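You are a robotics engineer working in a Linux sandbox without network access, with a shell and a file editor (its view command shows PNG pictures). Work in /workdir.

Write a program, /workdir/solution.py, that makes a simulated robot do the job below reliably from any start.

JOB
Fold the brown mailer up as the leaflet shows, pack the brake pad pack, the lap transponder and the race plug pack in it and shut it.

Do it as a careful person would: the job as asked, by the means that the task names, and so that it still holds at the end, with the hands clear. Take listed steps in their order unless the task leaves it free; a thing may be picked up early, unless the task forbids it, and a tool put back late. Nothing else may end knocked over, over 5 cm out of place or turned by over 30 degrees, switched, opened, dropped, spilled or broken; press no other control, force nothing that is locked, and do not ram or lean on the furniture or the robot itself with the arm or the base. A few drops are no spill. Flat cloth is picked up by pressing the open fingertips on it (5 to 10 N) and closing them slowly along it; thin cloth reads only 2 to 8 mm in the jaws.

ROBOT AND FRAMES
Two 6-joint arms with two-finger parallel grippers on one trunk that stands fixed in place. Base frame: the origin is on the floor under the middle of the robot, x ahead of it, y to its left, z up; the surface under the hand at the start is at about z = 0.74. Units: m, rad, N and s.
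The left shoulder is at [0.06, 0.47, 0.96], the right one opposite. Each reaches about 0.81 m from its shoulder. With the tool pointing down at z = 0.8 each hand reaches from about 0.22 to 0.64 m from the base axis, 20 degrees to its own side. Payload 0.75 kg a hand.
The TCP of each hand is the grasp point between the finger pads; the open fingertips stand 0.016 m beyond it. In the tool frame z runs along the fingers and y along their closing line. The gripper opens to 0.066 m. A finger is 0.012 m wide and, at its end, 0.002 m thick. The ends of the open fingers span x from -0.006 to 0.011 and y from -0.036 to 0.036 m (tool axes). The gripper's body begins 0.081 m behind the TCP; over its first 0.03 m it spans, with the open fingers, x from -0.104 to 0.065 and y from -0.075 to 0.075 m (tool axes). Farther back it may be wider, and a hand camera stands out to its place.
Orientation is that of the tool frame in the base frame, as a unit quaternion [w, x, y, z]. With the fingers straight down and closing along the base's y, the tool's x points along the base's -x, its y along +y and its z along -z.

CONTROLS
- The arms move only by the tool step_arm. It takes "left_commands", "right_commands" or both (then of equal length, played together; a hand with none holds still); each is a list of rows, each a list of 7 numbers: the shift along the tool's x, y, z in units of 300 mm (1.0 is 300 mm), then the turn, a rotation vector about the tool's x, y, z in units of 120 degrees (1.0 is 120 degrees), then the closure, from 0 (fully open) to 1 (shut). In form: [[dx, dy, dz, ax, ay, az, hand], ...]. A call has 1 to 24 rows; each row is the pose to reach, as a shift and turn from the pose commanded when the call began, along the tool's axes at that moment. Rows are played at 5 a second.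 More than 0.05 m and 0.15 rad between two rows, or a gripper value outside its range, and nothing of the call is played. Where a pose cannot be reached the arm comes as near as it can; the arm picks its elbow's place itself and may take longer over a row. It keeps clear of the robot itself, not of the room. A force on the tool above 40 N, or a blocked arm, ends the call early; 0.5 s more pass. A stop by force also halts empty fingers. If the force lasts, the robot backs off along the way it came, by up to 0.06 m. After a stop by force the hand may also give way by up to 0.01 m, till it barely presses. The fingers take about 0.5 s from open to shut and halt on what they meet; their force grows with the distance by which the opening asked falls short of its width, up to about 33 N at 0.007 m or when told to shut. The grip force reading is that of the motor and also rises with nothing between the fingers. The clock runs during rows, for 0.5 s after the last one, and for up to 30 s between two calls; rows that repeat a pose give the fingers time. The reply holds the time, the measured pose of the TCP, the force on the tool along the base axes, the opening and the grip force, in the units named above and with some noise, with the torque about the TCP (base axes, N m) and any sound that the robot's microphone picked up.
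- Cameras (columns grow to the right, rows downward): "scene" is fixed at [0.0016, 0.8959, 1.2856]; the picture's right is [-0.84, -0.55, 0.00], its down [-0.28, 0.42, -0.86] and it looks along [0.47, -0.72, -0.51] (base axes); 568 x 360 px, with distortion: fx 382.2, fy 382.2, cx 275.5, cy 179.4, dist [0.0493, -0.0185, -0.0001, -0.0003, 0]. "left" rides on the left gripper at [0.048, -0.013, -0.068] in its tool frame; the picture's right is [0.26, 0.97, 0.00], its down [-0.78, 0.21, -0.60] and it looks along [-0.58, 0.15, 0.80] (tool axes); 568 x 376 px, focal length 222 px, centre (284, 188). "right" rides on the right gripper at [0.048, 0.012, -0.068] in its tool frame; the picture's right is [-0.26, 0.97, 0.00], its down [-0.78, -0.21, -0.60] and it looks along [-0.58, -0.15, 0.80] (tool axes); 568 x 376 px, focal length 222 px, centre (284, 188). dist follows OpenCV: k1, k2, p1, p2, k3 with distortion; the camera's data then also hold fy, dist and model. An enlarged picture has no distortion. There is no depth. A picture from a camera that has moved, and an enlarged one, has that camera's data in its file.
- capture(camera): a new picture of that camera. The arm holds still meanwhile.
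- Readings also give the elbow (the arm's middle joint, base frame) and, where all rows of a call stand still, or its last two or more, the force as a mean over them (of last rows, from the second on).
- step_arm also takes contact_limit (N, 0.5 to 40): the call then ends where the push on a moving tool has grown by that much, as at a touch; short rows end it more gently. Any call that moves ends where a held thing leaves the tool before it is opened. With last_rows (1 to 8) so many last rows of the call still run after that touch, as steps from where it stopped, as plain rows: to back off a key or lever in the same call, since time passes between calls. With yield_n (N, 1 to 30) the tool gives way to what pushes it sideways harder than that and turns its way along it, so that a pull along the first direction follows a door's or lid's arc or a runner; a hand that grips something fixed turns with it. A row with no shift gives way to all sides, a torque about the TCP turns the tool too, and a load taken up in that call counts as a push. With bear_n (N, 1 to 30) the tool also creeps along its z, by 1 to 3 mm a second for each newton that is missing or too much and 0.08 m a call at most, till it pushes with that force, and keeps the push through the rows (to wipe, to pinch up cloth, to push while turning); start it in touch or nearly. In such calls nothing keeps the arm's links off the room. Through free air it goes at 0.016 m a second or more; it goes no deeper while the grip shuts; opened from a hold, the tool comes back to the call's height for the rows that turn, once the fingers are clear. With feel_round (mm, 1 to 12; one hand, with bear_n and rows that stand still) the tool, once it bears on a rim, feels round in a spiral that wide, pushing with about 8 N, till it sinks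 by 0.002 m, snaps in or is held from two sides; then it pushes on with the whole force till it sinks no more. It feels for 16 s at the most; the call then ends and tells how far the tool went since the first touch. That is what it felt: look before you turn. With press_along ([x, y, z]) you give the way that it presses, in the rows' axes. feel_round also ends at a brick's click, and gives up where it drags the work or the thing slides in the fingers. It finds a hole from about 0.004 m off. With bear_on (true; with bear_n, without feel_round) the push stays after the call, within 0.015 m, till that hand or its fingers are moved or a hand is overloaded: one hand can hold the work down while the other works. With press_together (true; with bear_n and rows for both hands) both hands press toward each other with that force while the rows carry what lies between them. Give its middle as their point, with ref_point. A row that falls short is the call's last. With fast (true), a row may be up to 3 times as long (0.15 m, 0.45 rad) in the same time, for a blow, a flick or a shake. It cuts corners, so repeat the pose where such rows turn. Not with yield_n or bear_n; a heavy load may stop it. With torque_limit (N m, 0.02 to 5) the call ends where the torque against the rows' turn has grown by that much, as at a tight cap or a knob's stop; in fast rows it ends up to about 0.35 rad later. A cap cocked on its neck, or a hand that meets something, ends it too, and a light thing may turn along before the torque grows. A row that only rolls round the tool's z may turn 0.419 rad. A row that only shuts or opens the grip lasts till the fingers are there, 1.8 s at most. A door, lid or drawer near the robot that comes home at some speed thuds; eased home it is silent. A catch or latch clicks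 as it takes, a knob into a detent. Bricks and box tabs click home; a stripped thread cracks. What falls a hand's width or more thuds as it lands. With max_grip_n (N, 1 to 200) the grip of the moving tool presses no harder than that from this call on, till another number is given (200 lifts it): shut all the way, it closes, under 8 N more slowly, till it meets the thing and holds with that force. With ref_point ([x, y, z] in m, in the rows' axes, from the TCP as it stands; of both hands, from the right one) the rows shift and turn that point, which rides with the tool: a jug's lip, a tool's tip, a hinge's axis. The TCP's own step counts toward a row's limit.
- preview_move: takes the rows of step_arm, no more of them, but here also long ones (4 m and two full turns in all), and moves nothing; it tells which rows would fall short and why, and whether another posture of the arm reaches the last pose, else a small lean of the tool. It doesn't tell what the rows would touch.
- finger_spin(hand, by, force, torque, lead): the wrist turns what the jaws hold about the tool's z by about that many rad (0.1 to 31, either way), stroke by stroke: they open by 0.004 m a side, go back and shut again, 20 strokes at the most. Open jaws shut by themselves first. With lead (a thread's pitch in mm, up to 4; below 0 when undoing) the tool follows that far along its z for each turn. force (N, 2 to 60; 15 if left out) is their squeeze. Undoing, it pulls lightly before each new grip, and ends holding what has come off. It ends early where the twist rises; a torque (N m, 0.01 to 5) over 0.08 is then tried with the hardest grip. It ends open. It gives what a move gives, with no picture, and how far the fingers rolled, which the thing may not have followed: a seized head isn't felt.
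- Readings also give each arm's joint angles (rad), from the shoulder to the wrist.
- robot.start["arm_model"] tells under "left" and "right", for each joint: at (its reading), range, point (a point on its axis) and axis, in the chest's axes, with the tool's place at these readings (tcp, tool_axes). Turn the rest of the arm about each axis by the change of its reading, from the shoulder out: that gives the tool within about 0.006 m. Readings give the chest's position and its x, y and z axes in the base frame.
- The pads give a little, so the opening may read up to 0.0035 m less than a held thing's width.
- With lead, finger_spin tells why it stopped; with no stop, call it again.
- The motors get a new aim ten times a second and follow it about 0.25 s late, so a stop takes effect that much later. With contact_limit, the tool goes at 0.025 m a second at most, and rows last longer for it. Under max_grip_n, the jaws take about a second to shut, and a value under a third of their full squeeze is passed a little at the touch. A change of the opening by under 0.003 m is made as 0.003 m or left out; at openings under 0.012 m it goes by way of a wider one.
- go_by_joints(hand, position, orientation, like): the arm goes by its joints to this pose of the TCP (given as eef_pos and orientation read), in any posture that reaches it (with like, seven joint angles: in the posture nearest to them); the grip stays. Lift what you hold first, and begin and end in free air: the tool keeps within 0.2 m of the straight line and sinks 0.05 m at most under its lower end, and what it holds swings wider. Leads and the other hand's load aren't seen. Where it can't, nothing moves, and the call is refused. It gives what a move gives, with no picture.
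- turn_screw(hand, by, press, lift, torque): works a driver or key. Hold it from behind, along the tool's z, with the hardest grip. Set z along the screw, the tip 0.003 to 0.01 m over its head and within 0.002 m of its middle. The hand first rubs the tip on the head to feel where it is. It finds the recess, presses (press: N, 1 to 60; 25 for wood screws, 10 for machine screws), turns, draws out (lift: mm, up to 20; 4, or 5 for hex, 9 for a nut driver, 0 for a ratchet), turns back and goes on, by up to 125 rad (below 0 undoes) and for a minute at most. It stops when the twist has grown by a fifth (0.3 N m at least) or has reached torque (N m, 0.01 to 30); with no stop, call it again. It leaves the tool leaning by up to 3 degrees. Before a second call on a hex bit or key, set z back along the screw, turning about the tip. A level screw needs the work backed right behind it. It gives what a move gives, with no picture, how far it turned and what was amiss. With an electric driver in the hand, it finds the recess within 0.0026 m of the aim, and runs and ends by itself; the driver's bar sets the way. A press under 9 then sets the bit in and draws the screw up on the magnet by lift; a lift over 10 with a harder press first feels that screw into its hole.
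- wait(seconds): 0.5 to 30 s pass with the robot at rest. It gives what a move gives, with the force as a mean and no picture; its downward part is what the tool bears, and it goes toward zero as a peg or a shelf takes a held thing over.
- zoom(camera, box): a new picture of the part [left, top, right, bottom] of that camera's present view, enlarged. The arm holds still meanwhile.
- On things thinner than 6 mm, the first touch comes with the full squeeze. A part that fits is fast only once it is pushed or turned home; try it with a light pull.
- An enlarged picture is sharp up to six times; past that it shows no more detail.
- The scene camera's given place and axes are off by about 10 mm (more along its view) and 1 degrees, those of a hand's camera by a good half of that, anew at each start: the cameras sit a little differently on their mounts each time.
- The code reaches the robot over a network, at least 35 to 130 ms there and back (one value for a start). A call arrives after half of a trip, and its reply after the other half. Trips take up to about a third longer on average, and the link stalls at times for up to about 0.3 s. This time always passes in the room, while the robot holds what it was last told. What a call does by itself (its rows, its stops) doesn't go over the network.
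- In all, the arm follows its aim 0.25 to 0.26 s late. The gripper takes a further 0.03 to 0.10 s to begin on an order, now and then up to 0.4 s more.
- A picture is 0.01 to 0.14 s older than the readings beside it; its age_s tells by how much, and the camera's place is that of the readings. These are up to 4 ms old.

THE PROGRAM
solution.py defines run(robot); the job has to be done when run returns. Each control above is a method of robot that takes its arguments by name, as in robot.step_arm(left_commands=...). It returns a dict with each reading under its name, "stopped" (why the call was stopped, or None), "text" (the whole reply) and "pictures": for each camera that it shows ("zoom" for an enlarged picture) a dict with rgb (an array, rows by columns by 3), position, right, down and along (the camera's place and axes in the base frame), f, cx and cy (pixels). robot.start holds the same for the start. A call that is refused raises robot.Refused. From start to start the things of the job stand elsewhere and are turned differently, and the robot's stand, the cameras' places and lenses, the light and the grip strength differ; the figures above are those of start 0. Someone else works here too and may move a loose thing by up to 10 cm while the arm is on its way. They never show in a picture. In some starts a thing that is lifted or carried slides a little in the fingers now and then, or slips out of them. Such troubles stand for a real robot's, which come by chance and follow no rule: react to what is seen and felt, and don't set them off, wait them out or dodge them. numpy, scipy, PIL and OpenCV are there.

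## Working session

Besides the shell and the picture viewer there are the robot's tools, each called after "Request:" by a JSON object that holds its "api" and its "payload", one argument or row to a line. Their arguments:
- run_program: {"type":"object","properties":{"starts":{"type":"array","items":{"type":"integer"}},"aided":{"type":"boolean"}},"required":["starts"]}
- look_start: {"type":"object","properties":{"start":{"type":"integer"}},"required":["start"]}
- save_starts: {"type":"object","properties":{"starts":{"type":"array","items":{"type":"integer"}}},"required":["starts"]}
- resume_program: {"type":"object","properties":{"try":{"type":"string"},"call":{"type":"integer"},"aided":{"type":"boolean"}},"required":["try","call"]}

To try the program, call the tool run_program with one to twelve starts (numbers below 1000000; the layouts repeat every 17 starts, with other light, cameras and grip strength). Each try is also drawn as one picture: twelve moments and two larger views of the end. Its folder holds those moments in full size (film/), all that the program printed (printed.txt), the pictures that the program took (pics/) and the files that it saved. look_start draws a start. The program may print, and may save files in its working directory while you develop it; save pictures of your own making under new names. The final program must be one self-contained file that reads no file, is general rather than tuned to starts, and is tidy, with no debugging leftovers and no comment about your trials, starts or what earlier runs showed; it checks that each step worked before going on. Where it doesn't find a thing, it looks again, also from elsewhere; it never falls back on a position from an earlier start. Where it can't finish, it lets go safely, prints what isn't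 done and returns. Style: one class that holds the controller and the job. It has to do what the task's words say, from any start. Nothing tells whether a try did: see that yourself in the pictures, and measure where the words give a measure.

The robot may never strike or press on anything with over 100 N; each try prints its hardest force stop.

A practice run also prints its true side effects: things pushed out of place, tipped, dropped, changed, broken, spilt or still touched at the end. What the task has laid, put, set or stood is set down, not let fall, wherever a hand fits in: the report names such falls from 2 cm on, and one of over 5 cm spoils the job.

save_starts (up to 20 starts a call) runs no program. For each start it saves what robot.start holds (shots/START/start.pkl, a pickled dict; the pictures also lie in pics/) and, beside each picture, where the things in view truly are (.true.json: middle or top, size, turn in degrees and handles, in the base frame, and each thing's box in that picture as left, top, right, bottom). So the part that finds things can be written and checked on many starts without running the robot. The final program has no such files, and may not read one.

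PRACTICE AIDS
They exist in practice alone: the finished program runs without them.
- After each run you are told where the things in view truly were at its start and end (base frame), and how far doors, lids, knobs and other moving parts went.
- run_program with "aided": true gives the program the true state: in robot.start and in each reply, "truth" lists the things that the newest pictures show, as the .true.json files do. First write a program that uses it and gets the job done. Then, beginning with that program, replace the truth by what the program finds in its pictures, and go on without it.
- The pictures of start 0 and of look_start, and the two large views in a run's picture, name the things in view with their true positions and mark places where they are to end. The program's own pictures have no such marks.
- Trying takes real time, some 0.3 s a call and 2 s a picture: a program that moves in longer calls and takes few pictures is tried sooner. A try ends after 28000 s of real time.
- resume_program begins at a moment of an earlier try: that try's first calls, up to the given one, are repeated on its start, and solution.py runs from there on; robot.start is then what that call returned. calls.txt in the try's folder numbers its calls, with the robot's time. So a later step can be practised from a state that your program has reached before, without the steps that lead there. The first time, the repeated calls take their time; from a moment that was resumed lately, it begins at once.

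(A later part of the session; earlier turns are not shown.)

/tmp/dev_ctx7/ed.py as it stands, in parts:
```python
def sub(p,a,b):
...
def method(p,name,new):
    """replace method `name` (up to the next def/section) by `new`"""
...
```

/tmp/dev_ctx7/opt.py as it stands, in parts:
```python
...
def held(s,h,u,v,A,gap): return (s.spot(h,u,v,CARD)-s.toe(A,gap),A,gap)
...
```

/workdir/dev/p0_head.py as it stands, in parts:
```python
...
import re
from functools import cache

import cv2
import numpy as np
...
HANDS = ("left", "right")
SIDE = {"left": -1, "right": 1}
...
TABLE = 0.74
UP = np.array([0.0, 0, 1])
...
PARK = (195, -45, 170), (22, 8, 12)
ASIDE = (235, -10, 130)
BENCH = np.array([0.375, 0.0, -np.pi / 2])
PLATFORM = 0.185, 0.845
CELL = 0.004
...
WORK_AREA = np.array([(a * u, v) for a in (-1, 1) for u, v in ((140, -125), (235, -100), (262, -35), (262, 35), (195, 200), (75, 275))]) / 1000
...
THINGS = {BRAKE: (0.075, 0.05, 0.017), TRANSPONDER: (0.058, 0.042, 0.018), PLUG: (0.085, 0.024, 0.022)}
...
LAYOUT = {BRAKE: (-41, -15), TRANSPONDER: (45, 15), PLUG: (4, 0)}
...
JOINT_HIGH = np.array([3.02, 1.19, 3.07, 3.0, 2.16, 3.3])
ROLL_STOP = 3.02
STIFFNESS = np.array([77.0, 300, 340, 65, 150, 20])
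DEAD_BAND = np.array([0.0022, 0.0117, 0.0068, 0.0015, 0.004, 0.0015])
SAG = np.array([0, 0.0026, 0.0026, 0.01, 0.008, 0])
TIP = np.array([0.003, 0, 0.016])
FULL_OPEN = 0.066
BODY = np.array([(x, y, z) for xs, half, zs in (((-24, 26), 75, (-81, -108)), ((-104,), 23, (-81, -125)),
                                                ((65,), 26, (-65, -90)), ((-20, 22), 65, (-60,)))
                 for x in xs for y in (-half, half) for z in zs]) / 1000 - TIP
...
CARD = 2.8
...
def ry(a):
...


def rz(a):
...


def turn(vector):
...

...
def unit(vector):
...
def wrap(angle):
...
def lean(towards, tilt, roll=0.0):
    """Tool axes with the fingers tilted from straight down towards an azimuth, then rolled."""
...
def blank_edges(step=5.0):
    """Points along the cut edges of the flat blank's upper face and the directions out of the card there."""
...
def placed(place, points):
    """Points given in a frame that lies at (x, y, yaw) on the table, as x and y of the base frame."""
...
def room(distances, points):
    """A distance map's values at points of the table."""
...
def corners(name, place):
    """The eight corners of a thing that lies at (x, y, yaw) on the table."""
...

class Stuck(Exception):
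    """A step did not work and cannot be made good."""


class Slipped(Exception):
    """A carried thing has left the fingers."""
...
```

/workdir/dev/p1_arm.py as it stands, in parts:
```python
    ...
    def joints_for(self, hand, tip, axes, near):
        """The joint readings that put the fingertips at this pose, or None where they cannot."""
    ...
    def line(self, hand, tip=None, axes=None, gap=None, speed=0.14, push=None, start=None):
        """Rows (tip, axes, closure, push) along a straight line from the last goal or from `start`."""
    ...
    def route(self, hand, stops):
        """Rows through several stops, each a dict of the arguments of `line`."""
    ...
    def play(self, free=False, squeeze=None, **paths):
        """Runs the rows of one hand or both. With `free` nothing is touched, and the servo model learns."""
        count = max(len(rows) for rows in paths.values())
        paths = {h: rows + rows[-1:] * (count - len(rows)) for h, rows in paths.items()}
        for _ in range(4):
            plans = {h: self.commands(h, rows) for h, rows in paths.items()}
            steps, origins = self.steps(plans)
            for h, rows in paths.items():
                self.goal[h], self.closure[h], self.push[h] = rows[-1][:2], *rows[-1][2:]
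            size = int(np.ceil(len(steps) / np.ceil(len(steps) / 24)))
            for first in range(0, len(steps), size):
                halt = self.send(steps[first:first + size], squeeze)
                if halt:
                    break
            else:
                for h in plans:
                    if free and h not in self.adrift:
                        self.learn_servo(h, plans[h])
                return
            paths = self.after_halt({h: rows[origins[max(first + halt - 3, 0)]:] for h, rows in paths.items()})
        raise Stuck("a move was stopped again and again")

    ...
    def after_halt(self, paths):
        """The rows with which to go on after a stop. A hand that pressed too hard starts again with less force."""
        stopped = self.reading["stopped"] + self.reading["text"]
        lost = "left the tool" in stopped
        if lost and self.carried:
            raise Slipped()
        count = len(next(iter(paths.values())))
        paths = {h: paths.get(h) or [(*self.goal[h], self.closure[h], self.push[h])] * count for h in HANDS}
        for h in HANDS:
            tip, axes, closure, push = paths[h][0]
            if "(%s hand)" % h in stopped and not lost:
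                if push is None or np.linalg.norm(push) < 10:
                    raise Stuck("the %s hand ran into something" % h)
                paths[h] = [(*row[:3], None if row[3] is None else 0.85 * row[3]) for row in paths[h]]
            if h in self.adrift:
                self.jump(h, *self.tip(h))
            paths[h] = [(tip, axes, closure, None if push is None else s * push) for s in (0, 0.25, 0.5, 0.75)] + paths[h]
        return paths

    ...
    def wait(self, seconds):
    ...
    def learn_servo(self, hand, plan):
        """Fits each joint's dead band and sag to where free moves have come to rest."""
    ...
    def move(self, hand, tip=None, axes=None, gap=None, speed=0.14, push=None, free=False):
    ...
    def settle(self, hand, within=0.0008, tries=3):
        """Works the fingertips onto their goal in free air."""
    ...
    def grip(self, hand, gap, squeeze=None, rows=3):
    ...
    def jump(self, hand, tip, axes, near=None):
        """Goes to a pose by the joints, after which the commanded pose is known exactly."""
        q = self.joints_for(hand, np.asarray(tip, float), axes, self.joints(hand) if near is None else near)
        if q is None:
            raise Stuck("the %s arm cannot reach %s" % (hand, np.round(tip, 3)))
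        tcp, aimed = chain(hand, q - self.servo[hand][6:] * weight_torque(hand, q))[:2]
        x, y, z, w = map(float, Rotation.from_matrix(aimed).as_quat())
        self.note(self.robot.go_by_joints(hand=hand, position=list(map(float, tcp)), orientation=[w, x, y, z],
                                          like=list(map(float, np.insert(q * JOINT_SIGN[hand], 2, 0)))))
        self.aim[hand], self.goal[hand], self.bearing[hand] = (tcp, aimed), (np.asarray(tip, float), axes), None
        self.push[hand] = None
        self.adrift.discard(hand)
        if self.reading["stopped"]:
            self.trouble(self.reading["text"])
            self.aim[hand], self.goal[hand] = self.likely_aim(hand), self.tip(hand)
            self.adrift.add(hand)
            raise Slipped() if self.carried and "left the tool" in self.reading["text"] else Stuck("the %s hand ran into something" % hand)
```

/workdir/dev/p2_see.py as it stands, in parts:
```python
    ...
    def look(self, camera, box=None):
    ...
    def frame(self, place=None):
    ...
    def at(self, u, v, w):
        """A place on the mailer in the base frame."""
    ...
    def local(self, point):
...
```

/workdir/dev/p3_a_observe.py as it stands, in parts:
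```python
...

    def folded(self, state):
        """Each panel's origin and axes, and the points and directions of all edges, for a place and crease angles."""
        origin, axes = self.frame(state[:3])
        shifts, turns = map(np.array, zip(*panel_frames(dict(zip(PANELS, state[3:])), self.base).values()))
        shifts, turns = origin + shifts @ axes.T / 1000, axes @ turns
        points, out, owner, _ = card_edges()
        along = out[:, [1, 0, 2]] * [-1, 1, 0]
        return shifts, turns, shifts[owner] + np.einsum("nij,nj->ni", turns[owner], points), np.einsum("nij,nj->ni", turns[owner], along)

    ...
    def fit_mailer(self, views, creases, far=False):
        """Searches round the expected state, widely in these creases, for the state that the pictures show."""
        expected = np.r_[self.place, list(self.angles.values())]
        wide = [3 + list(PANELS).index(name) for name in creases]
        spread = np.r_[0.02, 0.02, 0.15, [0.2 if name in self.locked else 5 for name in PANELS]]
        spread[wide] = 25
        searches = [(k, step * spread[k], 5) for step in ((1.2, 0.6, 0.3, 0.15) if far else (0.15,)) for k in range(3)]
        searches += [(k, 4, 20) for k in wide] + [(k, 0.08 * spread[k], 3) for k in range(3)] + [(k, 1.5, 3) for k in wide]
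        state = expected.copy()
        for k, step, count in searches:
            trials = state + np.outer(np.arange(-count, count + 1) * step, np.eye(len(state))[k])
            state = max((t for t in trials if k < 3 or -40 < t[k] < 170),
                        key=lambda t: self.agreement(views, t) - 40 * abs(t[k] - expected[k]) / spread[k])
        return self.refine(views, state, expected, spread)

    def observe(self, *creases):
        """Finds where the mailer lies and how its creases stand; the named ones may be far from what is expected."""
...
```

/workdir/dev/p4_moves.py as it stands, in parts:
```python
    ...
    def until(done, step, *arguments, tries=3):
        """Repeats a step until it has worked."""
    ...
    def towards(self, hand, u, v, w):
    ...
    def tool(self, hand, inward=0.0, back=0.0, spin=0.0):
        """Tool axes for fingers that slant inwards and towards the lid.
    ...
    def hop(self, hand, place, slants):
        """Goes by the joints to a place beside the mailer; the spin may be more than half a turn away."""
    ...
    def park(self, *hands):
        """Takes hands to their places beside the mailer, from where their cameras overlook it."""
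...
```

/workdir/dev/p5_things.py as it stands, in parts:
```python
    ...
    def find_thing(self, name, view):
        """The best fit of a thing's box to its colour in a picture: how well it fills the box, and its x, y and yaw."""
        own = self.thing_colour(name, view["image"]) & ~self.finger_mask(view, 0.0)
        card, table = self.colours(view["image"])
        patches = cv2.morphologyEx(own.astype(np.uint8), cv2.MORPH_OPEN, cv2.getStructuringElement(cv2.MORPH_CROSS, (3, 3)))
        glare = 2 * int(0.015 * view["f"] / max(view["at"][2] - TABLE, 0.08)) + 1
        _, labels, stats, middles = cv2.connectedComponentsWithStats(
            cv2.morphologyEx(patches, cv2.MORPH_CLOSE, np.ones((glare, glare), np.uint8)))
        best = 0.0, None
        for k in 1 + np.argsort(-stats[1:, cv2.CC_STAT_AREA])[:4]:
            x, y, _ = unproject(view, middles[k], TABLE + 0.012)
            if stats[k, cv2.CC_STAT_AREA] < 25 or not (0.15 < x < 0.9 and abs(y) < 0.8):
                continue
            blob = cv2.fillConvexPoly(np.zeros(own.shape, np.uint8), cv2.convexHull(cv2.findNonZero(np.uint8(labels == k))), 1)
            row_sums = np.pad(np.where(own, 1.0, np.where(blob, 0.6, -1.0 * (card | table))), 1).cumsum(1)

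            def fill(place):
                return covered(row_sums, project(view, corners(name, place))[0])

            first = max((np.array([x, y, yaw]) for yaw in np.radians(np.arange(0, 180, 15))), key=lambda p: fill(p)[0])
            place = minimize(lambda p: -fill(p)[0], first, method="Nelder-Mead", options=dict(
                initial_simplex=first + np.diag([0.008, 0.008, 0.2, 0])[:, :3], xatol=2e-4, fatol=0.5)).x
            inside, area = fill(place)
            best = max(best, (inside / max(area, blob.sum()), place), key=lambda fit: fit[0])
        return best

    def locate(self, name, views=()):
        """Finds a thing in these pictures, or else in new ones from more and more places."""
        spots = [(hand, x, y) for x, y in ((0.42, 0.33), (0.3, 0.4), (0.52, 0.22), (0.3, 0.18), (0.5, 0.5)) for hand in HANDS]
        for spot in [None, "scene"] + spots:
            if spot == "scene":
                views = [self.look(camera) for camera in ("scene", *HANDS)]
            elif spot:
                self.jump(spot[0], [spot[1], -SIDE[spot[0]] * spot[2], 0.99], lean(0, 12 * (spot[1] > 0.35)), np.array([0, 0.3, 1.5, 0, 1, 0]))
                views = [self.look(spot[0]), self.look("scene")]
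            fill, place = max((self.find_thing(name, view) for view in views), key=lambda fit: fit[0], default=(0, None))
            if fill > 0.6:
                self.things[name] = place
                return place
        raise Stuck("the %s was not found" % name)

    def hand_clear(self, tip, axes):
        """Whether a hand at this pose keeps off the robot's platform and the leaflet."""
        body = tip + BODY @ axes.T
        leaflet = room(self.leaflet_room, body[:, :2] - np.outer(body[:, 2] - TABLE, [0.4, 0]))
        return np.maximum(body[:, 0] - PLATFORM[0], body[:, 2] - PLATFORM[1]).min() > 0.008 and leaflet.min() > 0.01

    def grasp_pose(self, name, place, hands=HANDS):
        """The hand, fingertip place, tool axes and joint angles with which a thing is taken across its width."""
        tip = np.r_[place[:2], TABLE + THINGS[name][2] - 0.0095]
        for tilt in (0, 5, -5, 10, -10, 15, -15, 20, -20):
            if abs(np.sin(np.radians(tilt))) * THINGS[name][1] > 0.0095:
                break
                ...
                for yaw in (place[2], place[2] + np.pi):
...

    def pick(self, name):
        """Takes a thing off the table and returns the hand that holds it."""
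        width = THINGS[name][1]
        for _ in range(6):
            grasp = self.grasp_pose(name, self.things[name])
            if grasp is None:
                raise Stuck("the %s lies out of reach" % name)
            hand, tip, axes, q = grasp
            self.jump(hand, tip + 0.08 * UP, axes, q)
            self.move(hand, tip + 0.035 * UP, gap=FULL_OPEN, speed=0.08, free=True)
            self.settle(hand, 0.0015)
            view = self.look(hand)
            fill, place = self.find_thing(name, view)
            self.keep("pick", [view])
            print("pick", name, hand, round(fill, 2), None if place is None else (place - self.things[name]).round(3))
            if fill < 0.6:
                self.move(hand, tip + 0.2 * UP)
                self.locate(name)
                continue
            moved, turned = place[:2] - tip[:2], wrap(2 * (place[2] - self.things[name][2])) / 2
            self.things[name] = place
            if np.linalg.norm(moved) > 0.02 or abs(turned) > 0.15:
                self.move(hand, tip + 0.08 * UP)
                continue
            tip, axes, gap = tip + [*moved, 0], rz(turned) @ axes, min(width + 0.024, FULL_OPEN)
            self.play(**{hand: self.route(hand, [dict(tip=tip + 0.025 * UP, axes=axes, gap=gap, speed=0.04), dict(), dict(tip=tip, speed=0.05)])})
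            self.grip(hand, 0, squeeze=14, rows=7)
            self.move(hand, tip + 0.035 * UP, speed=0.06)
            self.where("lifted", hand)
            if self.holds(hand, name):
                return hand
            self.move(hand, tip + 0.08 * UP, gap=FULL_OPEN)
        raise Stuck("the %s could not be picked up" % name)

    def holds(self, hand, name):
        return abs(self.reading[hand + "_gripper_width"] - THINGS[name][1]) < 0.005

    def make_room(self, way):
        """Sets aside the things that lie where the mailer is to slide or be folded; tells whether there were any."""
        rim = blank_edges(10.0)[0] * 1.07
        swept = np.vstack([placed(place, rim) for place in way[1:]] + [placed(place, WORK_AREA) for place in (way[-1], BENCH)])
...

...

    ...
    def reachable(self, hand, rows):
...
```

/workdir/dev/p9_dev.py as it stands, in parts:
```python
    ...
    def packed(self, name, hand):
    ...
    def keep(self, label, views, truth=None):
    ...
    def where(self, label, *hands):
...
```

```bash
cd /workdir; python3 - <<'EOF'
exec(open('/workdir/dev/ed.py').read())
f='p5_things.py'
sub(f,'int(0.015 * view','int(0.02 * view')
method(f,'hand_clear','''
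    def hand_clear(self, tip, axes, gap):
        """Whether a hand at this pose keeps off the robot's platform, the leaflet and the mailer's walls."""
        body = tip + BODY @ axes.T
        leaflet = room(self.leaflet_room, body[:, :2] - np.outer(body[:, 2] - TABLE, [0.4, 0]))
        card = self.folded(self.state())[2]
        x, y, back = ((card[card[:, 2] > TABLE + 0.01] - tip) @ axes * [1000, 1000, -1000]).T
        touch = (back > -3) & (np.abs(y) < np.interp(back, [0, 51, 97], [gap * 500 + 3, gap * 500 + 28, 78])) \\
            & (x > np.interp(back, [0, 51, 85, 92], [-8, -25, -29, -110])) & (x < np.interp(back, [0, 51, 70, 76], [7, 22, 25, 64]))
        return np.maximum(body[:, 0] - PLATFORM[0], body[:, 2] - PLATFORM[1]).min() > 0.008 and leaflet.min() > 0.01 and not touch.any()

    def in_box(self, name):
        return np.all(np.abs(self.local(corners(name, self.things[name]))[:, :2]) < [86, 59])

    def grip_place(self, name, place):
        return np.r_[place[:2], TABLE + THINGS[name][2] - 0.0095]
''')
method(f,'grasp_pose','''
    def grasp_pose(self, name):
        """The hand, tool axes, opening and joint angles above it with which a thing is taken across its width."""
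        place, width = self.things[name], THINGS[name][1]
        tip = self.grip_place(name, place)
        tilts = [tilt for tilt in np.radians([0, 5, -5, 10, -10, 15, -15, 20, -20]) if abs(np.sin(tilt)) * width < 0.0095]
        for gap, slant, tilt, hand, yaw in product((min(width + 0.024, FULL_OPEN), width + 0.008)[int(self.in_box(name)):], (23, 12, 35), tilts,
                                                   sorted(HANDS, key=lambda h: SIDE[h] * place[1]), (place[2], place[2] + np.pi)):
            axes = turn(rz(yaw)[:, 0] * tilt) @ lean(np.degrees(yaw), slant, 180)
            path = [self.joints_for(hand, tip + UP * height, axes, ELBOW_UP) for height in (0, 0.05, 0.1)]
            if all(q is not None and abs(q[5]) < 2.95 and 0.35 < q[4] < 2.1 and q[1] < 1.15 for q in path) \\
                    and all(self.hand_clear(tip + UP * height, axes, gap) for height in (0, 0.05, 0.1)):
                return hand, axes, gap, path[-1]
        raise Stuck("the %s lies out of reach" % name)
''')
method(f,'pick','''
    def pick(self, name):
        """Takes a thing up and returns the hand that holds it."""
        for _ in range(6):
            hand, axes, gap, q = self.grasp_pose(name)
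            tip, hover = self.grip_place(name, self.things[name]), 0.035
            if self.locked:
                self.jump(hand, self.spot(hand, *LOADING) + 0.02 * UP, axes, q)
            if self.locked and abs(self.local(tip)[0]) < 200:
                self.move(hand, tip + 0.1 * UP)
                hover = 0.062
            else:
                self.jump(hand, tip + 0.1 * UP, axes, q)
            self.move(hand, tip + hover * UP, gap=FULL_OPEN, speed=0.08, free=True)
            self.settle(hand, 0.0015)
            view = self.look(hand)
            fill, place = self.find_thing(name, view)
            self.keep("pick", [view])
            print("pick", name, hand, round(fill, 2), None if place is None else (place - self.things[name]).round(3))
            if fill > 0.5:
                moved, turned = place[:2] - tip[:2], wrap(2 * (place[2] - self.things[name][2])) / 2
                self.things[name] = place
                if np.linalg.norm(moved) < 0.02 and abs(turned) < 0.15 and self.grasp(hand, name, tip + [*moved, 0], rz(turned) @ axes, gap):
                    return hand
            self.withdraw(hand)
            if fill < 0.6:
                self.locate(name)
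        raise Stuck("the %s could not be picked up" % name)

    def grasp(self, hand, name, tip, axes, gap):
        """Shuts the fingers lightly on a thing and lifts it a little; tells whether it is held."""
        self.play(**{hand: self.route(hand, [dict(tip=np.r_[tip[:2], self.goal[hand][0][2] - 0.005], axes=axes, gap=gap, speed=0.04),
                                             dict(), dict(), dict(tip=tip, speed=0.05)])})
        self.grip(hand, 0, squeeze=14, rows=7)
        self.move(hand, tip + 0.02 * UP, speed=0.06)
        self.where("lifted", hand)
        if self.holds(hand, name):
            self.carried = hand, name
        else:
            self.grip(hand, gap)
        return bool(self.carried)

    def withdraw(self, hand):
        """Takes an empty hand up and to its place beside the mailer."""
        if hand in self.adrift:
            self.jump(hand, *self.tip(hand))
        tip = self.goal[hand][0]
        self.play(**{hand: self.route(hand, [dict(tip=np.r_[tip[:2], max(tip[2], TABLE + 0.105)]), dict(gap=FULL_OPEN)])})
        if not self.locked:
            self.jump(hand, [0.36, -SIDE[hand] * 0.28, 0.92], lean(SIDE[hand] * 50, 10), ELBOW_UP)
            return
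        if abs(self.local(tip)[0]) < 200:
            self.move(hand, self.spot(hand, *LOADING))
        self.hop(hand, np.add(LOADING, [0, 0, 60]), PARK[1])
        self.park(hand)
''')
method(f,'make_room','''
    def carry(self, name, set_down, *arguments):
        """Picks a thing up and has it set down; if it slips on the way, it is looked for and taken up again."""
        for _ in range(5):
            hand = self.pick(name)
            try:
                views = [set_down(hand, name, *arguments)]
            except Slipped:
                print("SLIPPED", name, self.robot.n, self.local(self.tip(hand)[0]).round(0))
                self.carried, views = None, []
                self.wait(1)
            else:
                self.withdraw(hand)
                self.locate(name, views)
                return
            self.jump(hand, *self.tip(hand))
            self.move(hand, np.r_[self.goal[hand][0][:2], TABLE + 0.105])
            self.grip(hand, FULL_OPEN)
            views = [self.look(hand)]
            self.withdraw(hand)
            self.locate(name, views)
        raise Stuck("the %s slipped again and again" % name)

    def release(self, hand, gap):
        self.carried = None
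        self.grip(hand, gap, rows=4)

    def make_room(self, way):
        """Sets aside the things that lie where the mailer is to slide or be folded; tells whether there were any."""
        rim = blank_edges(10.0)[0] * 1.07
        swept = np.vstack([placed(place, rim) for place in way[1:]] + [placed(place, WORK_AREA) for place in (way[-1], BENCH)])
        area = cv2.convexHull(np.float32(swept))
        for count in range(8):
            names = [name for name, place in self.things.items() if overlap(area, name, place) > -0.002]
            if not names:
                return count > 0
            self.carry(max(names, key=lambda name: abs(self.things[name][1])), self.set_aside, area)
        raise Stuck("the things could not be set aside")

    def set_aside(self, hand, name, area):
        """Sets a carried thing down on the nearest free spot outside an area, and looks at it there."""
        here = self.things[name]
        spots = [np.array([x, -SIDE[hand] * y, yaw]) for x in np.arange(0.27, 0.56, 0.02) for y in np.arange(0.26, 0.6, 0.02)
                 for yaw in here[2] + np.radians([0, 40, -40, 80])]
        spots = (spot for spot in sorted(spots, key=lambda spot: np.linalg.norm((spot - here) * [1, 1, 0.05]))
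                 if overlap(area, name, spot) < -0.02 and room(self.table_room, corners(name, spot)[:, :2]).min() > 0.03
                 and all(np.linalg.norm((spot - place)[:2]) > 0.11 for other, place in self.things.items() if other != name))
        for spot in spots:
            tip, axes = self.grip_place(name, spot), rz(spot[2] - here[2]) @ self.level(hand)
            rows = self.route(hand, [dict(tip=self.goal[hand][0] + 0.015 * UP), dict(tip=tip + 0.035 * UP, axes=axes, speed=0.1),
                                     dict(tip=tip + 0.008 * UP, speed=0.06), dict(tip=tip - 0.001 * UP, speed=0.02)])
            if self.hand_clear(tip, axes, FULL_OPEN) and self.reachable(hand, rows + self.line(hand, tip + 0.1 * UP, start=rows[-1])):
                print("aside", name, spot.round(3))
                self.play(**{hand: rows})
                self.release(hand, THINGS[name][1] + 0.022)
                self.play(**{hand: self.route(hand, [dict(tip=tip + 0.03 * UP), dict(tip=tip + 0.095 * UP, gap=FULL_OPEN)])})
                return self.look(hand)
        raise Stuck("there is no room for the %s" % name)

    def level(self, hand):
        """The hand's axes, rolled about the carried thing's length so that the jaws close level."""
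        axes = self.goal[hand][1]
        return turn(unit(np.cross(UP, axes[:, 1])) * np.arcsin(axes[2, 1])) @ axes
''')
method(f,'pack','''
    def shift_in_hand(self, hand, name, level):
        """How far a carried thing's middle lies along its length from the fingertips, in millimetres."""
        view = self.look(hand)
        self.keep("held", [view])
        (tcp, tool), tip = view["tool"], self.grip_place(name, BENCH)
        rest, change = tip - level @ TIP, level @ tool.T
        fill, place = self.find_thing(name, dict(view, at=rest + change @ (view["at"] - tcp), axes=change @ view["axes"], tool=(rest, level)))
        print("   in hand %.2f" % fill, None if place is None else (place - BENCH).round(3))
        return (place[:2] - tip[:2]) @ self.towards(hand, 0, 1000, 0)[:2] if fill > 0.5 else 0.0

    def put_in(self, hand, name):
        """Sets a carried thing down on the floor of the box; beside a side wall it is tipped a little, so that the fingers fit."""
        (u, slant), (_, width, height) = LAYOUT[name], 1000 * np.array(THINGS[name])
        slants = (0, np.degrees(np.arccos(-self.level(hand)[2, 2])), -90)
        self.move(hand, self.goal[hand][0] + 0.07 * UP)
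        if abs(self.local(self.goal[hand][0])[0]) < 200:
            self.move(hand, self.spot(hand, *LOADING))
        self.hop(hand, LOADING, slants)
        tipped, edge, level = ry(np.radians(-slant)), np.array([np.sign(slant) * width / 2, 0, 0]), self.tool(hand, *slants)
        axes = self.frame()[1] @ tipped @ self.frame()[1].T @ level
        u, _, w = [u, 0, CARD] - edge + tipped @ (edge + [0, 0, height - 10.5])
        self.play(free=True, **{hand: self.route(hand, [dict(tip=self.spot(hand, 150, -25, 100)), dict(tip=self.at(u - 0.6 * slant, -3, 95), axes=axes)])})
        self.settle(hand)
        v = np.clip(3.5 - self.shift_in_hand(hand, name, level), -8, 15)
        self.play(**{hand: self.route(hand, [dict(tip=self.at(u - 0.5 * slant, v - 3, 80), speed=0.05), dict(tip=self.at(u - 0.1 * slant, v - 2, w + 14), speed=0.08),
                                             dict(tip=self.at(u, v, w + 6), speed=0.03), dict(tip=self.at(u, v, w), speed=0.02)])})
        self.where("down", hand)
        self.release(hand, (width + 7) / 1000)
        self.play(**{hand: self.route(hand, [dict(tip=self.goal[hand][0] - 0.025 * axes[:, 2], speed=0.05),
                                             dict(tip=self.at(0, -8, 72), axes=level), dict(gap=FULL_OPEN), dict(), dict()])})
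        self.packed(name, hand)
        return self.look(hand)

    def pack(self, name):
        self.until(lambda: self.in_box(name), self.carry, name, self.put_in)
        self.observe()
''')
sub(f,'np.array([0, 0.3, 1.5, 0, 1, 0])','ELBOW_UP')
sub('p4_moves.py','np.array([0, 0.3, 1.5, 0, 1, 0])','ELBOW_UP')
sub('p0_head.py','ROLL_STOP = 3.02\n','ROLL_STOP = 3.02\nELBOW_UP = np.array([0, 0.3, 1.5, 0, 1.2, 0])\n')
sub('p0_head.py','ASIDE = (235, -10, 130)\n','ASIDE = (235, -10, 130)\nLOADING = (290, -30, 100)\n')
sub('p0_head.py','from functools import cache\n','from functools import cache\nfrom itertools import product\n')
sub('p0_head.py','''class Stuck(''','''def overlap(area, name, place):
    """How far a thing reaches into a convex area of the table."""
    return max(cv2.pointPolygonTest(area, (x, y), True) for x, y, _ in corners(name, place))


class Stuck(''')
f='p3_a_observe.py'
sub(f,'''    def folded(''','''    def state(self):
        return np.r_[self.place, list(self.angles.values())]

    def folded(''')
sub(f,'expected = np.r_[self.place, list(self.angles.values())]','expected = self.state()')
f='p1_arm.py'
sub(f,'''                        self.learn_servo(h, plans[h])
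                return
''','''                        self.learn_servo(h, plans[h])
                self.mind_load()
                return
''')
sub(f,'''            raise Slipped() if self.carried and "left the tool" in self.reading["text"] else Stuck("the %s hand ran into something" % hand)
''','''        self.mind_load()
        if self.reading["stopped"] and "left the tool" not in self.reading["text"]:
            raise Stuck("the %s hand ran into something" % hand)

    def mind_load(self):
        if self.carried and ("left the tool" in self.reading["text"] or not self.holds(*self.carried)):
            raise Slipped()
''')
sub(f,'''        if lost and self.carried:
            raise Slipped()
''','''        self.mind_load()
''')
EOF
grep -n "def locate" -A16 dev/p5_things.py
```

```text
40:    def locate(self, name, views=()):
41-        """Finds a thing in these pictures, or else in new ones from more and more places."""
42-        spots = [(hand, x, y) for x, y in ((0.42, 0.33), (0.3, 0.4), (0.52, 0.22), (0.3, 0.18), (0.5, 0.5)) for hand in HANDS]
43-        for spot in [None, "scene"] + spots:
44-            if spot == "scene":
45-                views = [self.look(camera) for camera in ("scene", *HANDS)]
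46-            elif spot:
47-                self.jump(spot[0], [spot[1], -SIDE[spot[0]] * spot[2], 0.99], lean(0, 12 * (spot[1] > 0.35)), ELBOW_UP)
48-                views = [self.look(spot[0]), self.look("scene")]
49-            fill, place = max((self.find_thing(name, view) for view in views), key=lambda fit: fit[0], default=(0, None))
50-            if fill > 0.6:
51-                self.things[name] = place
52-                return place
53-        raise Stuck("the %s was not found" % name)
54-
55-    def hand_clear(self, tip, axes, gap):
56-        """Whether a hand at this pose keeps off the robot's platform, the leaflet and the mailer's walls."""
```

```bash
cd /workdir; ls; ls dev; wc -l dev/p*.py; cat dev/p0_head.py
```

```text
data
dev
pics
runs
shots
solution.py
start0
tools_mont.py
ba0.py
base0.py
base1.py
build.py
cal0.py
col0.py
dry.py
e1.py
e10.py
e11.py
e12.py
e13.py
e14.py
e15.py
e16.py
e2.py
e3.py
e4.py
e5.py
e6.py
e7.py
e8.py
e9.py
ed.py
f1.py
f2.py
fing0.py
g1.py
g2.py
g3.py
g4.py
g5.py
geo.py
id0.py
id1.py
keep.sh
kin.py
leaf0.py
lib.py
obs.py
old
opt.py
ov.py
p0_head.py
p1_arm.py
p2_see.py
p3_a_observe.py
p3_start.py
p4_moves.py
p5_things.py
p6_fold.py
p9_dev.py
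pics.py
range.py
t_items.py
t_obs.py
t_things.py
vis0.py
   342 dev/p0_head.py
   217 dev/p1_arm.py
   225 dev/p2_see.py
   139 dev/p3_a_observe.py
   143 dev/p3_start.py
   167 dev/p4_moves.py
   249 dev/p5_things.py
   365 dev/p6_fold.py
    65 dev/p9_dev.py
    10 dev/pics.py
  1922 total
"""Folds a roll-end mailer from its flat blank, packs three things in it and shuts it.

Lengths are in metres and angles in degrees unless a name says otherwise. Places on the mailer are
given in millimetres in its own frame: u along the floor panel to the right, v towards the lid and
w up from the table.
"""
import re
from functools import cache
from itertools import product

import cv2
import numpy as np
from scipy.ndimage import map_coordinates
from scipy.optimize import minimize
from scipy.spatial.transform import Rotation

HANDS = ("left", "right")
SIDE = {"left": -1, "right": 1}
OTHER = {"left": "right", "right": "left"}
TABLE = 0.74
UP = np.array([0.0, 0, 1])
HOLD = 25.0
PARK = (195, -45, 170), (22, 8, 12)
ASIDE = (235, -10, 130)
LOADING = (290, -30, 100)
BENCH = np.array([0.375, 0.0, -np.pi / 2])
PLATFORM = 0.185, 0.845
CELL = 0.004
GRID = np.stack(np.meshgrid(np.arange(0.1, 0.96, CELL), np.arange(-0.72, 0.72, CELL), [TABLE], indexing="ij"), -1)[:, :, 0]
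TABLE_TINT = np.array([0.755, 1, 1.02])

# The part of the table that the blank and the hands sweep while folding, and where the blank can be pressed to slide it.
WORK_AREA = np.array([(a * u, v) for a in (-1, 1) for u, v in ((140, -125), (235, -100), (262, -35), (262, 35), (195, 200), (75, 275))]) / 1000
PRESS_POINTS = np.array([(a * u, v) for a in (-1, 1) for u, v in ((185, 0), (185, -28), (185, 28), (118, 0), (110, -80), (50, -88),
                                                                  (110, 80), (104, 175), (45, 245), (40, 0))]) / 1000

# Poses to look from, for the left hand: place, azimuth, tilt and roll.
WIDE_LOOKS = ((0.31, 0.36, 0.96, 0, 0, 0), (0.41, 0.35, 0.95, 5, 24, 0), (0.45, 0.14, 0.93, 25, 25, 0),
              (0.37, 0.17, 0.85, 90, 30, 0), (0.3, 0.12, 0.92, 50, 5, 0))
CLOSE_LOOKS = ((0.3, 0.12, 0.92, 50, 5, 0), (0.29, 0.12, 0.84, 20, 20, 0), (0.37, 0.12, 0.85, 90, 35, 90),
               (0.37, 0.17, 0.83, 90, 30, 0), (0.47, 0.15, 0.86, 100, 20, 0), (0.37, 0.15, 0.88, 60, 10, 70))

# How the ears are pushed: their side of the floor, the fingertip's heights and the tool's slants along the way.
EAR_PUSH = {"front": (-1, (16, 14, 12), ((48, -10, -22), (32, 4, -53), (28, -13, -78))),
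            "back": (1, (23, 15, 12), ((52, -14, 235), (45, 1, 265), (44, 20, 288)))}

# The things to pack: length, width and height.
BRAKE, TRANSPONDER, PLUG = "brake pad pack", "lap transponder", "race plug pack"
THINGS = {BRAKE: (0.075, 0.05, 0.017), TRANSPONDER: (0.058, 0.042, 0.018), PLUG: (0.085, 0.024, 0.022)}
# Where along the floor each thing goes, and how far the fingers slant towards the side wall to get it there.
LAYOUT = {BRAKE: (-41, -15), TRANSPONDER: (45, 15), PLUG: (4, 0)}

# The arm: shoulder places, links, joint ranges and how the soft joints behave.
SHOULDER = {"left": np.array([0.06, 0.47, 0.9599]), "right": np.array([0.06, -0.47, 0.9599])}
JOINT_SIGN = {"left": np.array([-1.0, 1, 1, -1, 1, -1]), "right": np.ones(6)}
UPPER_ARM, FOREARM, HAND = np.array([0.0595, 0, 0.3]), 0.3, 0.1997
JOINT_LOW = np.array([-3.02, -1.78, 0.1, -3.0, -1.78, -3.3])
JOINT_HIGH = np.array([3.02, 1.19, 3.07, 3.0, 2.16, 3.3])
ROLL_STOP = 3.02
ELBOW_UP = np.array([0, 0.3, 1.5, 0, 1.2, 0])
STIFFNESS = np.array([77.0, 300, 340, 65, 150, 20])
DEAD_BAND = np.array([0.0022, 0.0117, 0.0068, 0.0015, 0.004, 0.0015])
SAG = np.array([0, 0.0026, 0.0026, 0.01, 0.008, 0])
TIP = np.array([0.003, 0, 0.016])
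FULL_OPEN = 0.066
BODY = np.array([(x, y, z) for xs, half, zs in (((-24, 26), 75, (-81, -108)), ((-104,), 23, (-81, -125)),
                                                ((65,), 26, (-65, -90)), ((-20, 22), 65, (-60,)))
                 for x in xs for y in (-half, half) for z in zs]) / 1000 - TIP

# The hand cameras on their mounts, in the tool frame.
MOUNT = {
    "left": (np.array([0.04717, -0.01239, -0.06812]),
             np.array([[0.2564, -0.7755, -0.577], [0.9666, 0.2055, 0.1532], [0, -0.597, 0.8022]])),
    "right": (np.array([0.04877, 0.01252, -0.06889]),
              np.array([[-0.2564, -0.7755, -0.577], [0.9666, -0.2055, -0.1532], [0, -0.597, 0.8022]])),
}

# The right half of the blank: for each panel its parent, hinge point, hinge axis and outline.
CARD = 2.8
PANELS = {
    "floor": (None, (0, 0), (1, 0), [(-88.3, -54.1), (88.3, -54.1), (88.3, 54.1), (-88.3, 54.1)]),
    "front": ("floor", (0, -54.1), (-1, 0),
              [(-85, -112.8), (-10.6, -112.8), (-9.2, -107.4), (-5.3, -103.5), (0, -102.1), (5.3, -103.5),
               (9.2, -107.4), (10.6, -112.8), (85, -112.8), (85, -54.1), (-85, -54.1)]),
    "back": ("floor", (0, 54.1), (1, 0), [(-85, 54.1), (85, 54.1), (85, 113), (-85, 113)]),
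    "lid": ("back", (0, 113), (1, 0), [(-77.3, 113), (77.3, 113), (77.3, 217.3), (-77.3, 217.3)]),
    "tuck": ("lid", (0, 217.3), (1, 0),
             [(72.4, 217.3), (72.4, 250.5), (70.9, 258.2), (66.5, 264.7), (60, 269.1), (52.4, 270.6), (-52.4, 270.6),
              (-60, 269.1), (-66.5, 264.7), (-70.9, 258.2), (-72.4, 250.5), (-72.4, 217.3)]),
}
SIDE_PANELS = {
    "front ear": ("front", 85, [(85, -110.8), (109.5, -109.2), (134.5, -95), (134.5, -60.4), (131.4, -57.2), (85, -57.2)]),
    "back ear": ("back", 85, [(85, 57.2), (131.4, 57.2), (134.5, 60.4), (134.5, 95), (109.5, 109.2), (85, 110.8)]),
    "outer": ("floor", 88.3, [(88.3, -55.4), (147.4, -55.4), (147.4, 55.4), (88.3, 55.4)]),
    "top": ("outer", 147.4, [(147.4, -51.1), (154, -51.1), (154, 51.1), (147.4, 51.1)]),
    "inner": ("top", 154, [(154, -51.1), (210.5, -48.3), (210.5, 48.3), (154, 51.1)]),
    "wing": ("lid", 77.3, [(77.3, 115), (82, 115.7), (92.9, 120.1), (103, 127.6), (115.2, 141.3), (126.9, 159.6),
                           (126.9, 193.6), (77.3, 211)]),
}
for _side, _word in ((-1, "left "), (1, "right ")):
    for _name, (_parent, _u, _outline) in SIDE_PANELS.items():
        PANELS[_word + _name] = (_word + _parent if _parent in SIDE_PANELS else _parent, (_side * _u, 0), (0, -_side),
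                                 [(_side * u, v) for u, v in _outline][::_side])
SLOTS = [[(a * u, b * v) for u, v in ((79.2, 17), (79.2, 39.5), (83.8, 39.5), (83.8, 17))][::a * b]
         for a in (-1, 1) for b in (-1, 1)]


def rx(a):
    c, s = np.cos(a), np.sin(a)
    return np.array([[1.0, 0, 0], [0, c, -s], [0, s, c]])


def ry(a):
    c, s = np.cos(a), np.sin(a)
    return np.array([[c, 0, s], [0, 1.0, 0], [-s, 0, c]])


def rz(a):
    c, s = np.cos(a), np.sin(a)
    return np.array([[c, -s, 0], [s, c, 0], [0, 0, 1.0]])


def turn(vector):
    return cv2.Rodrigues(np.array(vector, float))[0]


def turn_vector(matrix):
    return Rotation.from_matrix(matrix).as_rotvec()


def unit(vector):
    vector = np.asarray(vector, float)
    return vector / np.linalg.norm(vector, axis=-1, keepdims=True)


def wrap(angle):
    return (angle + np.pi) % (2 * np.pi) - np.pi


def lean(towards, tilt, roll=0.0):
    """Tool axes with the fingers tilted from straight down towards an azimuth, then rolled."""
    return rz(np.radians(towards)) @ ry(np.radians(180 - tilt)) @ rz(np.radians(roll))


def chain(hand, q):
    """The TCP, the tool axes and each joint's point and axis at these joint angles."""
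    r0 = rz(q[0])
    r1 = r0 @ ry(q[1])
    r2 = r1 @ ry(q[2])
    r3 = r2 @ rz(q[3])
    r4 = r3 @ ry(q[4])
    axes = r4 @ rz(q[5])
    elbow = SHOULDER[hand] + r1 @ UPPER_ARM
    wrist = elbow + r2[:, 2] * FOREARM
    points = np.array([SHOULDER[hand], SHOULDER[hand], elbow, wrist, wrist, wrist])
    hinges = np.array([r0[:, 2], r0[:, 1], r0[:, 1], r2[:, 2], r3[:, 1], r4[:, 2]])
    return wrist + axes[:, 2] * HAND, axes, points, hinges


def weight_torque(hand, q):
    """The torque of the arm's own weight on each joint."""
    tcp, _, points, hinges = chain(hand, q)
    middles = [(points[1] + points[2]) / 2, (points[2] + points[3]) / 2, 0.55 * points[3] + 0.45 * tcp]
    torque = np.zeros(6)
    for middle, weight, joints in zip(middles, (7.8, 5.9, 7.8), (2, 3, 6)):
        arm = middle - points[:joints]
        torque[:joints] += weight * (arm[:, 0] * hinges[:joints, 1] - arm[:, 1] * hinges[:joints, 0])
    return torque


def solve_joints(hand, tcp, axes, near):
    """The joint angles nearest to `near` that reach this pose, or None."""
    w = tcp - axes[:, 2] * HAND - SHOULDER[hand]
    reach, upper = np.hypot(w[0], w[1]), np.linalg.norm(UPPER_ARM)
    crank = np.arctan2(UPPER_ARM[0], UPPER_ARM[2])
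    cosine = (reach ** 2 + w[2] ** 2 - upper ** 2 - FOREARM ** 2) / (2 * upper * FOREARM)
    if abs(cosine) > 0.995:
        return None
    bend = np.arccos(cosine)
    q0, q2 = np.arctan2(w[1], w[0]), bend + crank
    q1 = np.arctan2(reach, w[2]) - np.arctan2(FOREARM * np.sin(bend), upper + FOREARM * np.cos(bend)) - crank
    m = (rz(q0) @ ry(q1 + q2)).T @ axes
    q3, q4, q5 = np.arctan2(m[1, 2], m[0, 2]), np.arccos(np.clip(m[2, 2], -1, 1)), np.arctan2(m[2, 1], -m[2, 0])
    both = [near + wrap(np.array(q) - near) for q in ((q0, q1, q2, q3, q4, q5), (q0, q1, q2, q3 + np.pi, -q4, q5 + np.pi))]
    return min(both, key=lambda q: np.abs(q - near).sum())


def panel_frames(angles, base="floor"):
    """For each panel the shift and turn from its place on the flat blank to its folded place, with `base` lying flat."""
    frames = {"floor": (np.zeros(3), np.eye(3))}
    for name, (parent, point, axis, _) in PANELS.items():
        if parent:
            shift, axes = frames[parent]
            hinge, fold = np.array([*point, CARD / 2]), turn(np.array([*axis, 0]) * np.radians(angles[name]))
            frames[name] = (shift + axes @ (hinge - fold @ hinge), axes @ fold)
    origin, back = frames[base]
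    return {name: ((shift - origin) @ back, back.T @ axes) for name, (shift, axes) in frames.items()}


@cache
def blank_map():
    """The number of the panel at each half millimetre of the flat blank; -1 beside it."""
    labels = np.full((1200, 1200), -1, np.int32)
    for number, panel in enumerate(PANELS.values()):
        cv2.fillPoly(labels, [np.int32(np.array(panel[3])[:, ::-1] * 2 + 600)], number)
    return labels


def panel_at(points):
    cells = np.clip(points[..., :2] * 2000 + 600, 0, 1199).astype(int)
    return blank_map()[cells[..., 0], cells[..., 1]]


@cache
def panel_rims(step):
    """Points round each panel and slot of the flat blank, the directions outwards there and the panels' numbers."""
    rows = []
    for number, outline in [*enumerate(panel[3] for panel in PANELS.values()), *((0, slot) for slot in SLOTS)]:
        for a, b in zip(np.array(outline, float), np.roll(outline, -1, 0)):
            count, out = int(np.linalg.norm(b - a) / step + 0.3), unit([b[1] - a[1], a[0] - b[0]])
            rows += [(*(a + (b - a) * (k + 0.5) / count), CARD, *out, 0, number) for k in range(count)]
    rows = np.array([row for row in rows if not (abs(row[0]) > 210 and 15 < abs(row[1]) < 41)])
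    return rows[:, :3] / 1000, rows[:, 3:6], rows[:, 6].astype(int)


def blank_edges(step=5.0):
    """Points along the cut edges of the flat blank's upper face and the directions out of the card there."""
    points, out, _ = panel_rims(step)
    slot = (np.abs(points[:, 0]) < 0.085) & (np.abs(points[:, 1]) < 0.04)
    cut = slot | (panel_at(points + 0.0025 * out) < 0)
    return points[cut], out[cut]


@cache
def card_edges():
    """The rims of both faces of each panel: points, directions outwards, panels, and creases (0 at a cut edge)."""
    points, out, owner = (np.concatenate([part, part]) for part in panel_rims(6.0))
    points[len(points) // 2:, 2] = 0
    beyond = panel_at(points + 0.001 * out)
    crease = np.maximum(owner, beyond) * (beyond >= 0) * (beyond != owner)
    return points + out * ((crease > 0) * (CARD / 2000 - points[:, 2]))[:, None], out, owner, crease


def project(view, points):
    """Pixel places and depths of points in a picture."""
    d = (points - view["at"]) @ view["axes"]
    depth = d[..., 2]
    x, y = d[..., 0] / np.maximum(depth, 1e-3), d[..., 1] / np.maximum(depth, 1e-3)
    if "dist" in view:
        k1, k2, p1, p2, k3 = view["dist"][:5]
        r2 = np.minimum(x * x + y * y, 1.5)
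        gain = 1 + r2 * (k1 + r2 * (k2 + r2 * k3))
        x, y = x * gain + 2 * p1 * x * y + p2 * (r2 + 2 * x * x), y * gain + p1 * (r2 + 2 * y * y) + 2 * p2 * x * y
    return np.stack([view["cx"] + view["f"] * x, view["cy"] + view.get("fy", view["f"]) * y], -1), depth


def paint(mask, view, points):
    """Marks the hull of those points that lie before the camera."""
    pixels, depth = project(view, points)
    if (depth > 0.002).any():
        cv2.fillConvexPoly(mask, cv2.convexHull(np.int32(np.clip(pixels[depth > 0.002], -20000, 20000))), 1)


def sample(image, pixels):
    """Interpolated values of an image; NaN outside it."""
    where = [pixels[..., 1] - 0.5, pixels[..., 0] - 0.5]
    if image.ndim == 2:
        return map_coordinates(image, where, order=1, cval=np.nan)
    return np.stack([map_coordinates(image[..., k], where, order=1, cval=np.nan) for k in range(image.shape[2])], -1)


def unproject(view, pixel, height):
    """The point at this height that a pixel shows, without regard to distortion."""
    ray = view["axes"] @ [(pixel[0] - view["cx"]) / view["f"], (pixel[1] - view["cy"]) / view["f"], 1]
    return view["at"] + ray * (height - view["at"][2]) / min(ray[2], -1e-3)


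def covered(row_sums, pixels):
    """The sum of an image within the hull of some pixels, from its running row sums, and that hull's area."""
    hull = cv2.convexHull(pixels.astype(np.float32))[:, 0].astype(float)
    sides = np.roll(hull, -1, 0) - hull
    rim = hull[:, None] + sides[:, None] * (np.arange(30)[:, None] + 0.5) / 30
    sums = map_coordinates(row_sums, [rim[..., 1] + 0.5, rim[..., 0]], order=1, mode="nearest")
    return sums.mean(1) @ sides[:, 1], rim[..., 0].mean(1) @ sides[:, 1]


def placed(place, points):
    """Points given in a frame that lies at (x, y, yaw) on the table, as x and y of the base frame."""
    return place[:2] + np.asarray(points)[..., :2] @ rz(place[2])[:2, :2].T


def room(distances, points):
    """A distance map's values at points of the table."""
    return map_coordinates(distances, ((np.reshape(points, (-1, 2)) - GRID[0, 0, :2]) / CELL).T, order=1)


def corners(name, place):
    """The eight corners of a thing that lies at (x, y, yaw) on the table."""
    box = np.array([(a, b, c) for a in (-0.5, 0.5) for b in (-0.5, 0.5) for c in (0, 1)]) * THINGS[name]
    return np.c_[placed(place, box), TABLE + box[:, 2]]


def overlap(area, name, place):
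    """How far a thing reaches into a convex area of the table."""
    return max(cv2.pointPolygonTest(area, (x, y), True) for x, y, _ in corners(name, place))


class Stuck(Exception):
    """A step did not work and cannot be made good."""


class Slipped(Exception):
    """A carried thing has left the fingers."""


class Packer:
    def __init__(self, robot):
        self.robot = robot
        self.reading = robot.start
        self.closure = {h: 0.0 for h in HANDS}
        self.error = {h: np.zeros(18) for h in HANDS}
        self.scene_error = np.zeros(6)
        arm = np.r_[0.006, 0.008, 0.008, 0.02, 0.035, 0.035, [0.004] * 3, [0.006] * 3, [0.008] * 3, 0.001, 0.001, 0.003]
        self.belief = np.zeros(45), np.diag(np.r_[1, 1, 1, arm, arm, [0.012] * 3, [0.015] * 3] ** -2.0)
        self.servo = {h: np.r_[DEAD_BAND, SAG] for h in HANDS}
        self.bearing = {h: None for h in HANDS}
        self.servo_log = {h: [] for h in HANDS}
        self.aim = {h: self.likely_aim(h) for h in HANDS}
        self.goal = {h: self.tip(h) for h in HANDS}
        self.push = {h: None for h in HANDS}
        self.adrift = set()
        self.carried = None
        self.place = np.zeros(3)
        self.angles = {name: 0.0 for name in PANELS}
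        self.base = "floor"
        self.locked = set()
        self.overview = None
        self.things = {}
        self.balance = {}
        self.sounds = []
        self.table_room = self.leaflet_room = None
```

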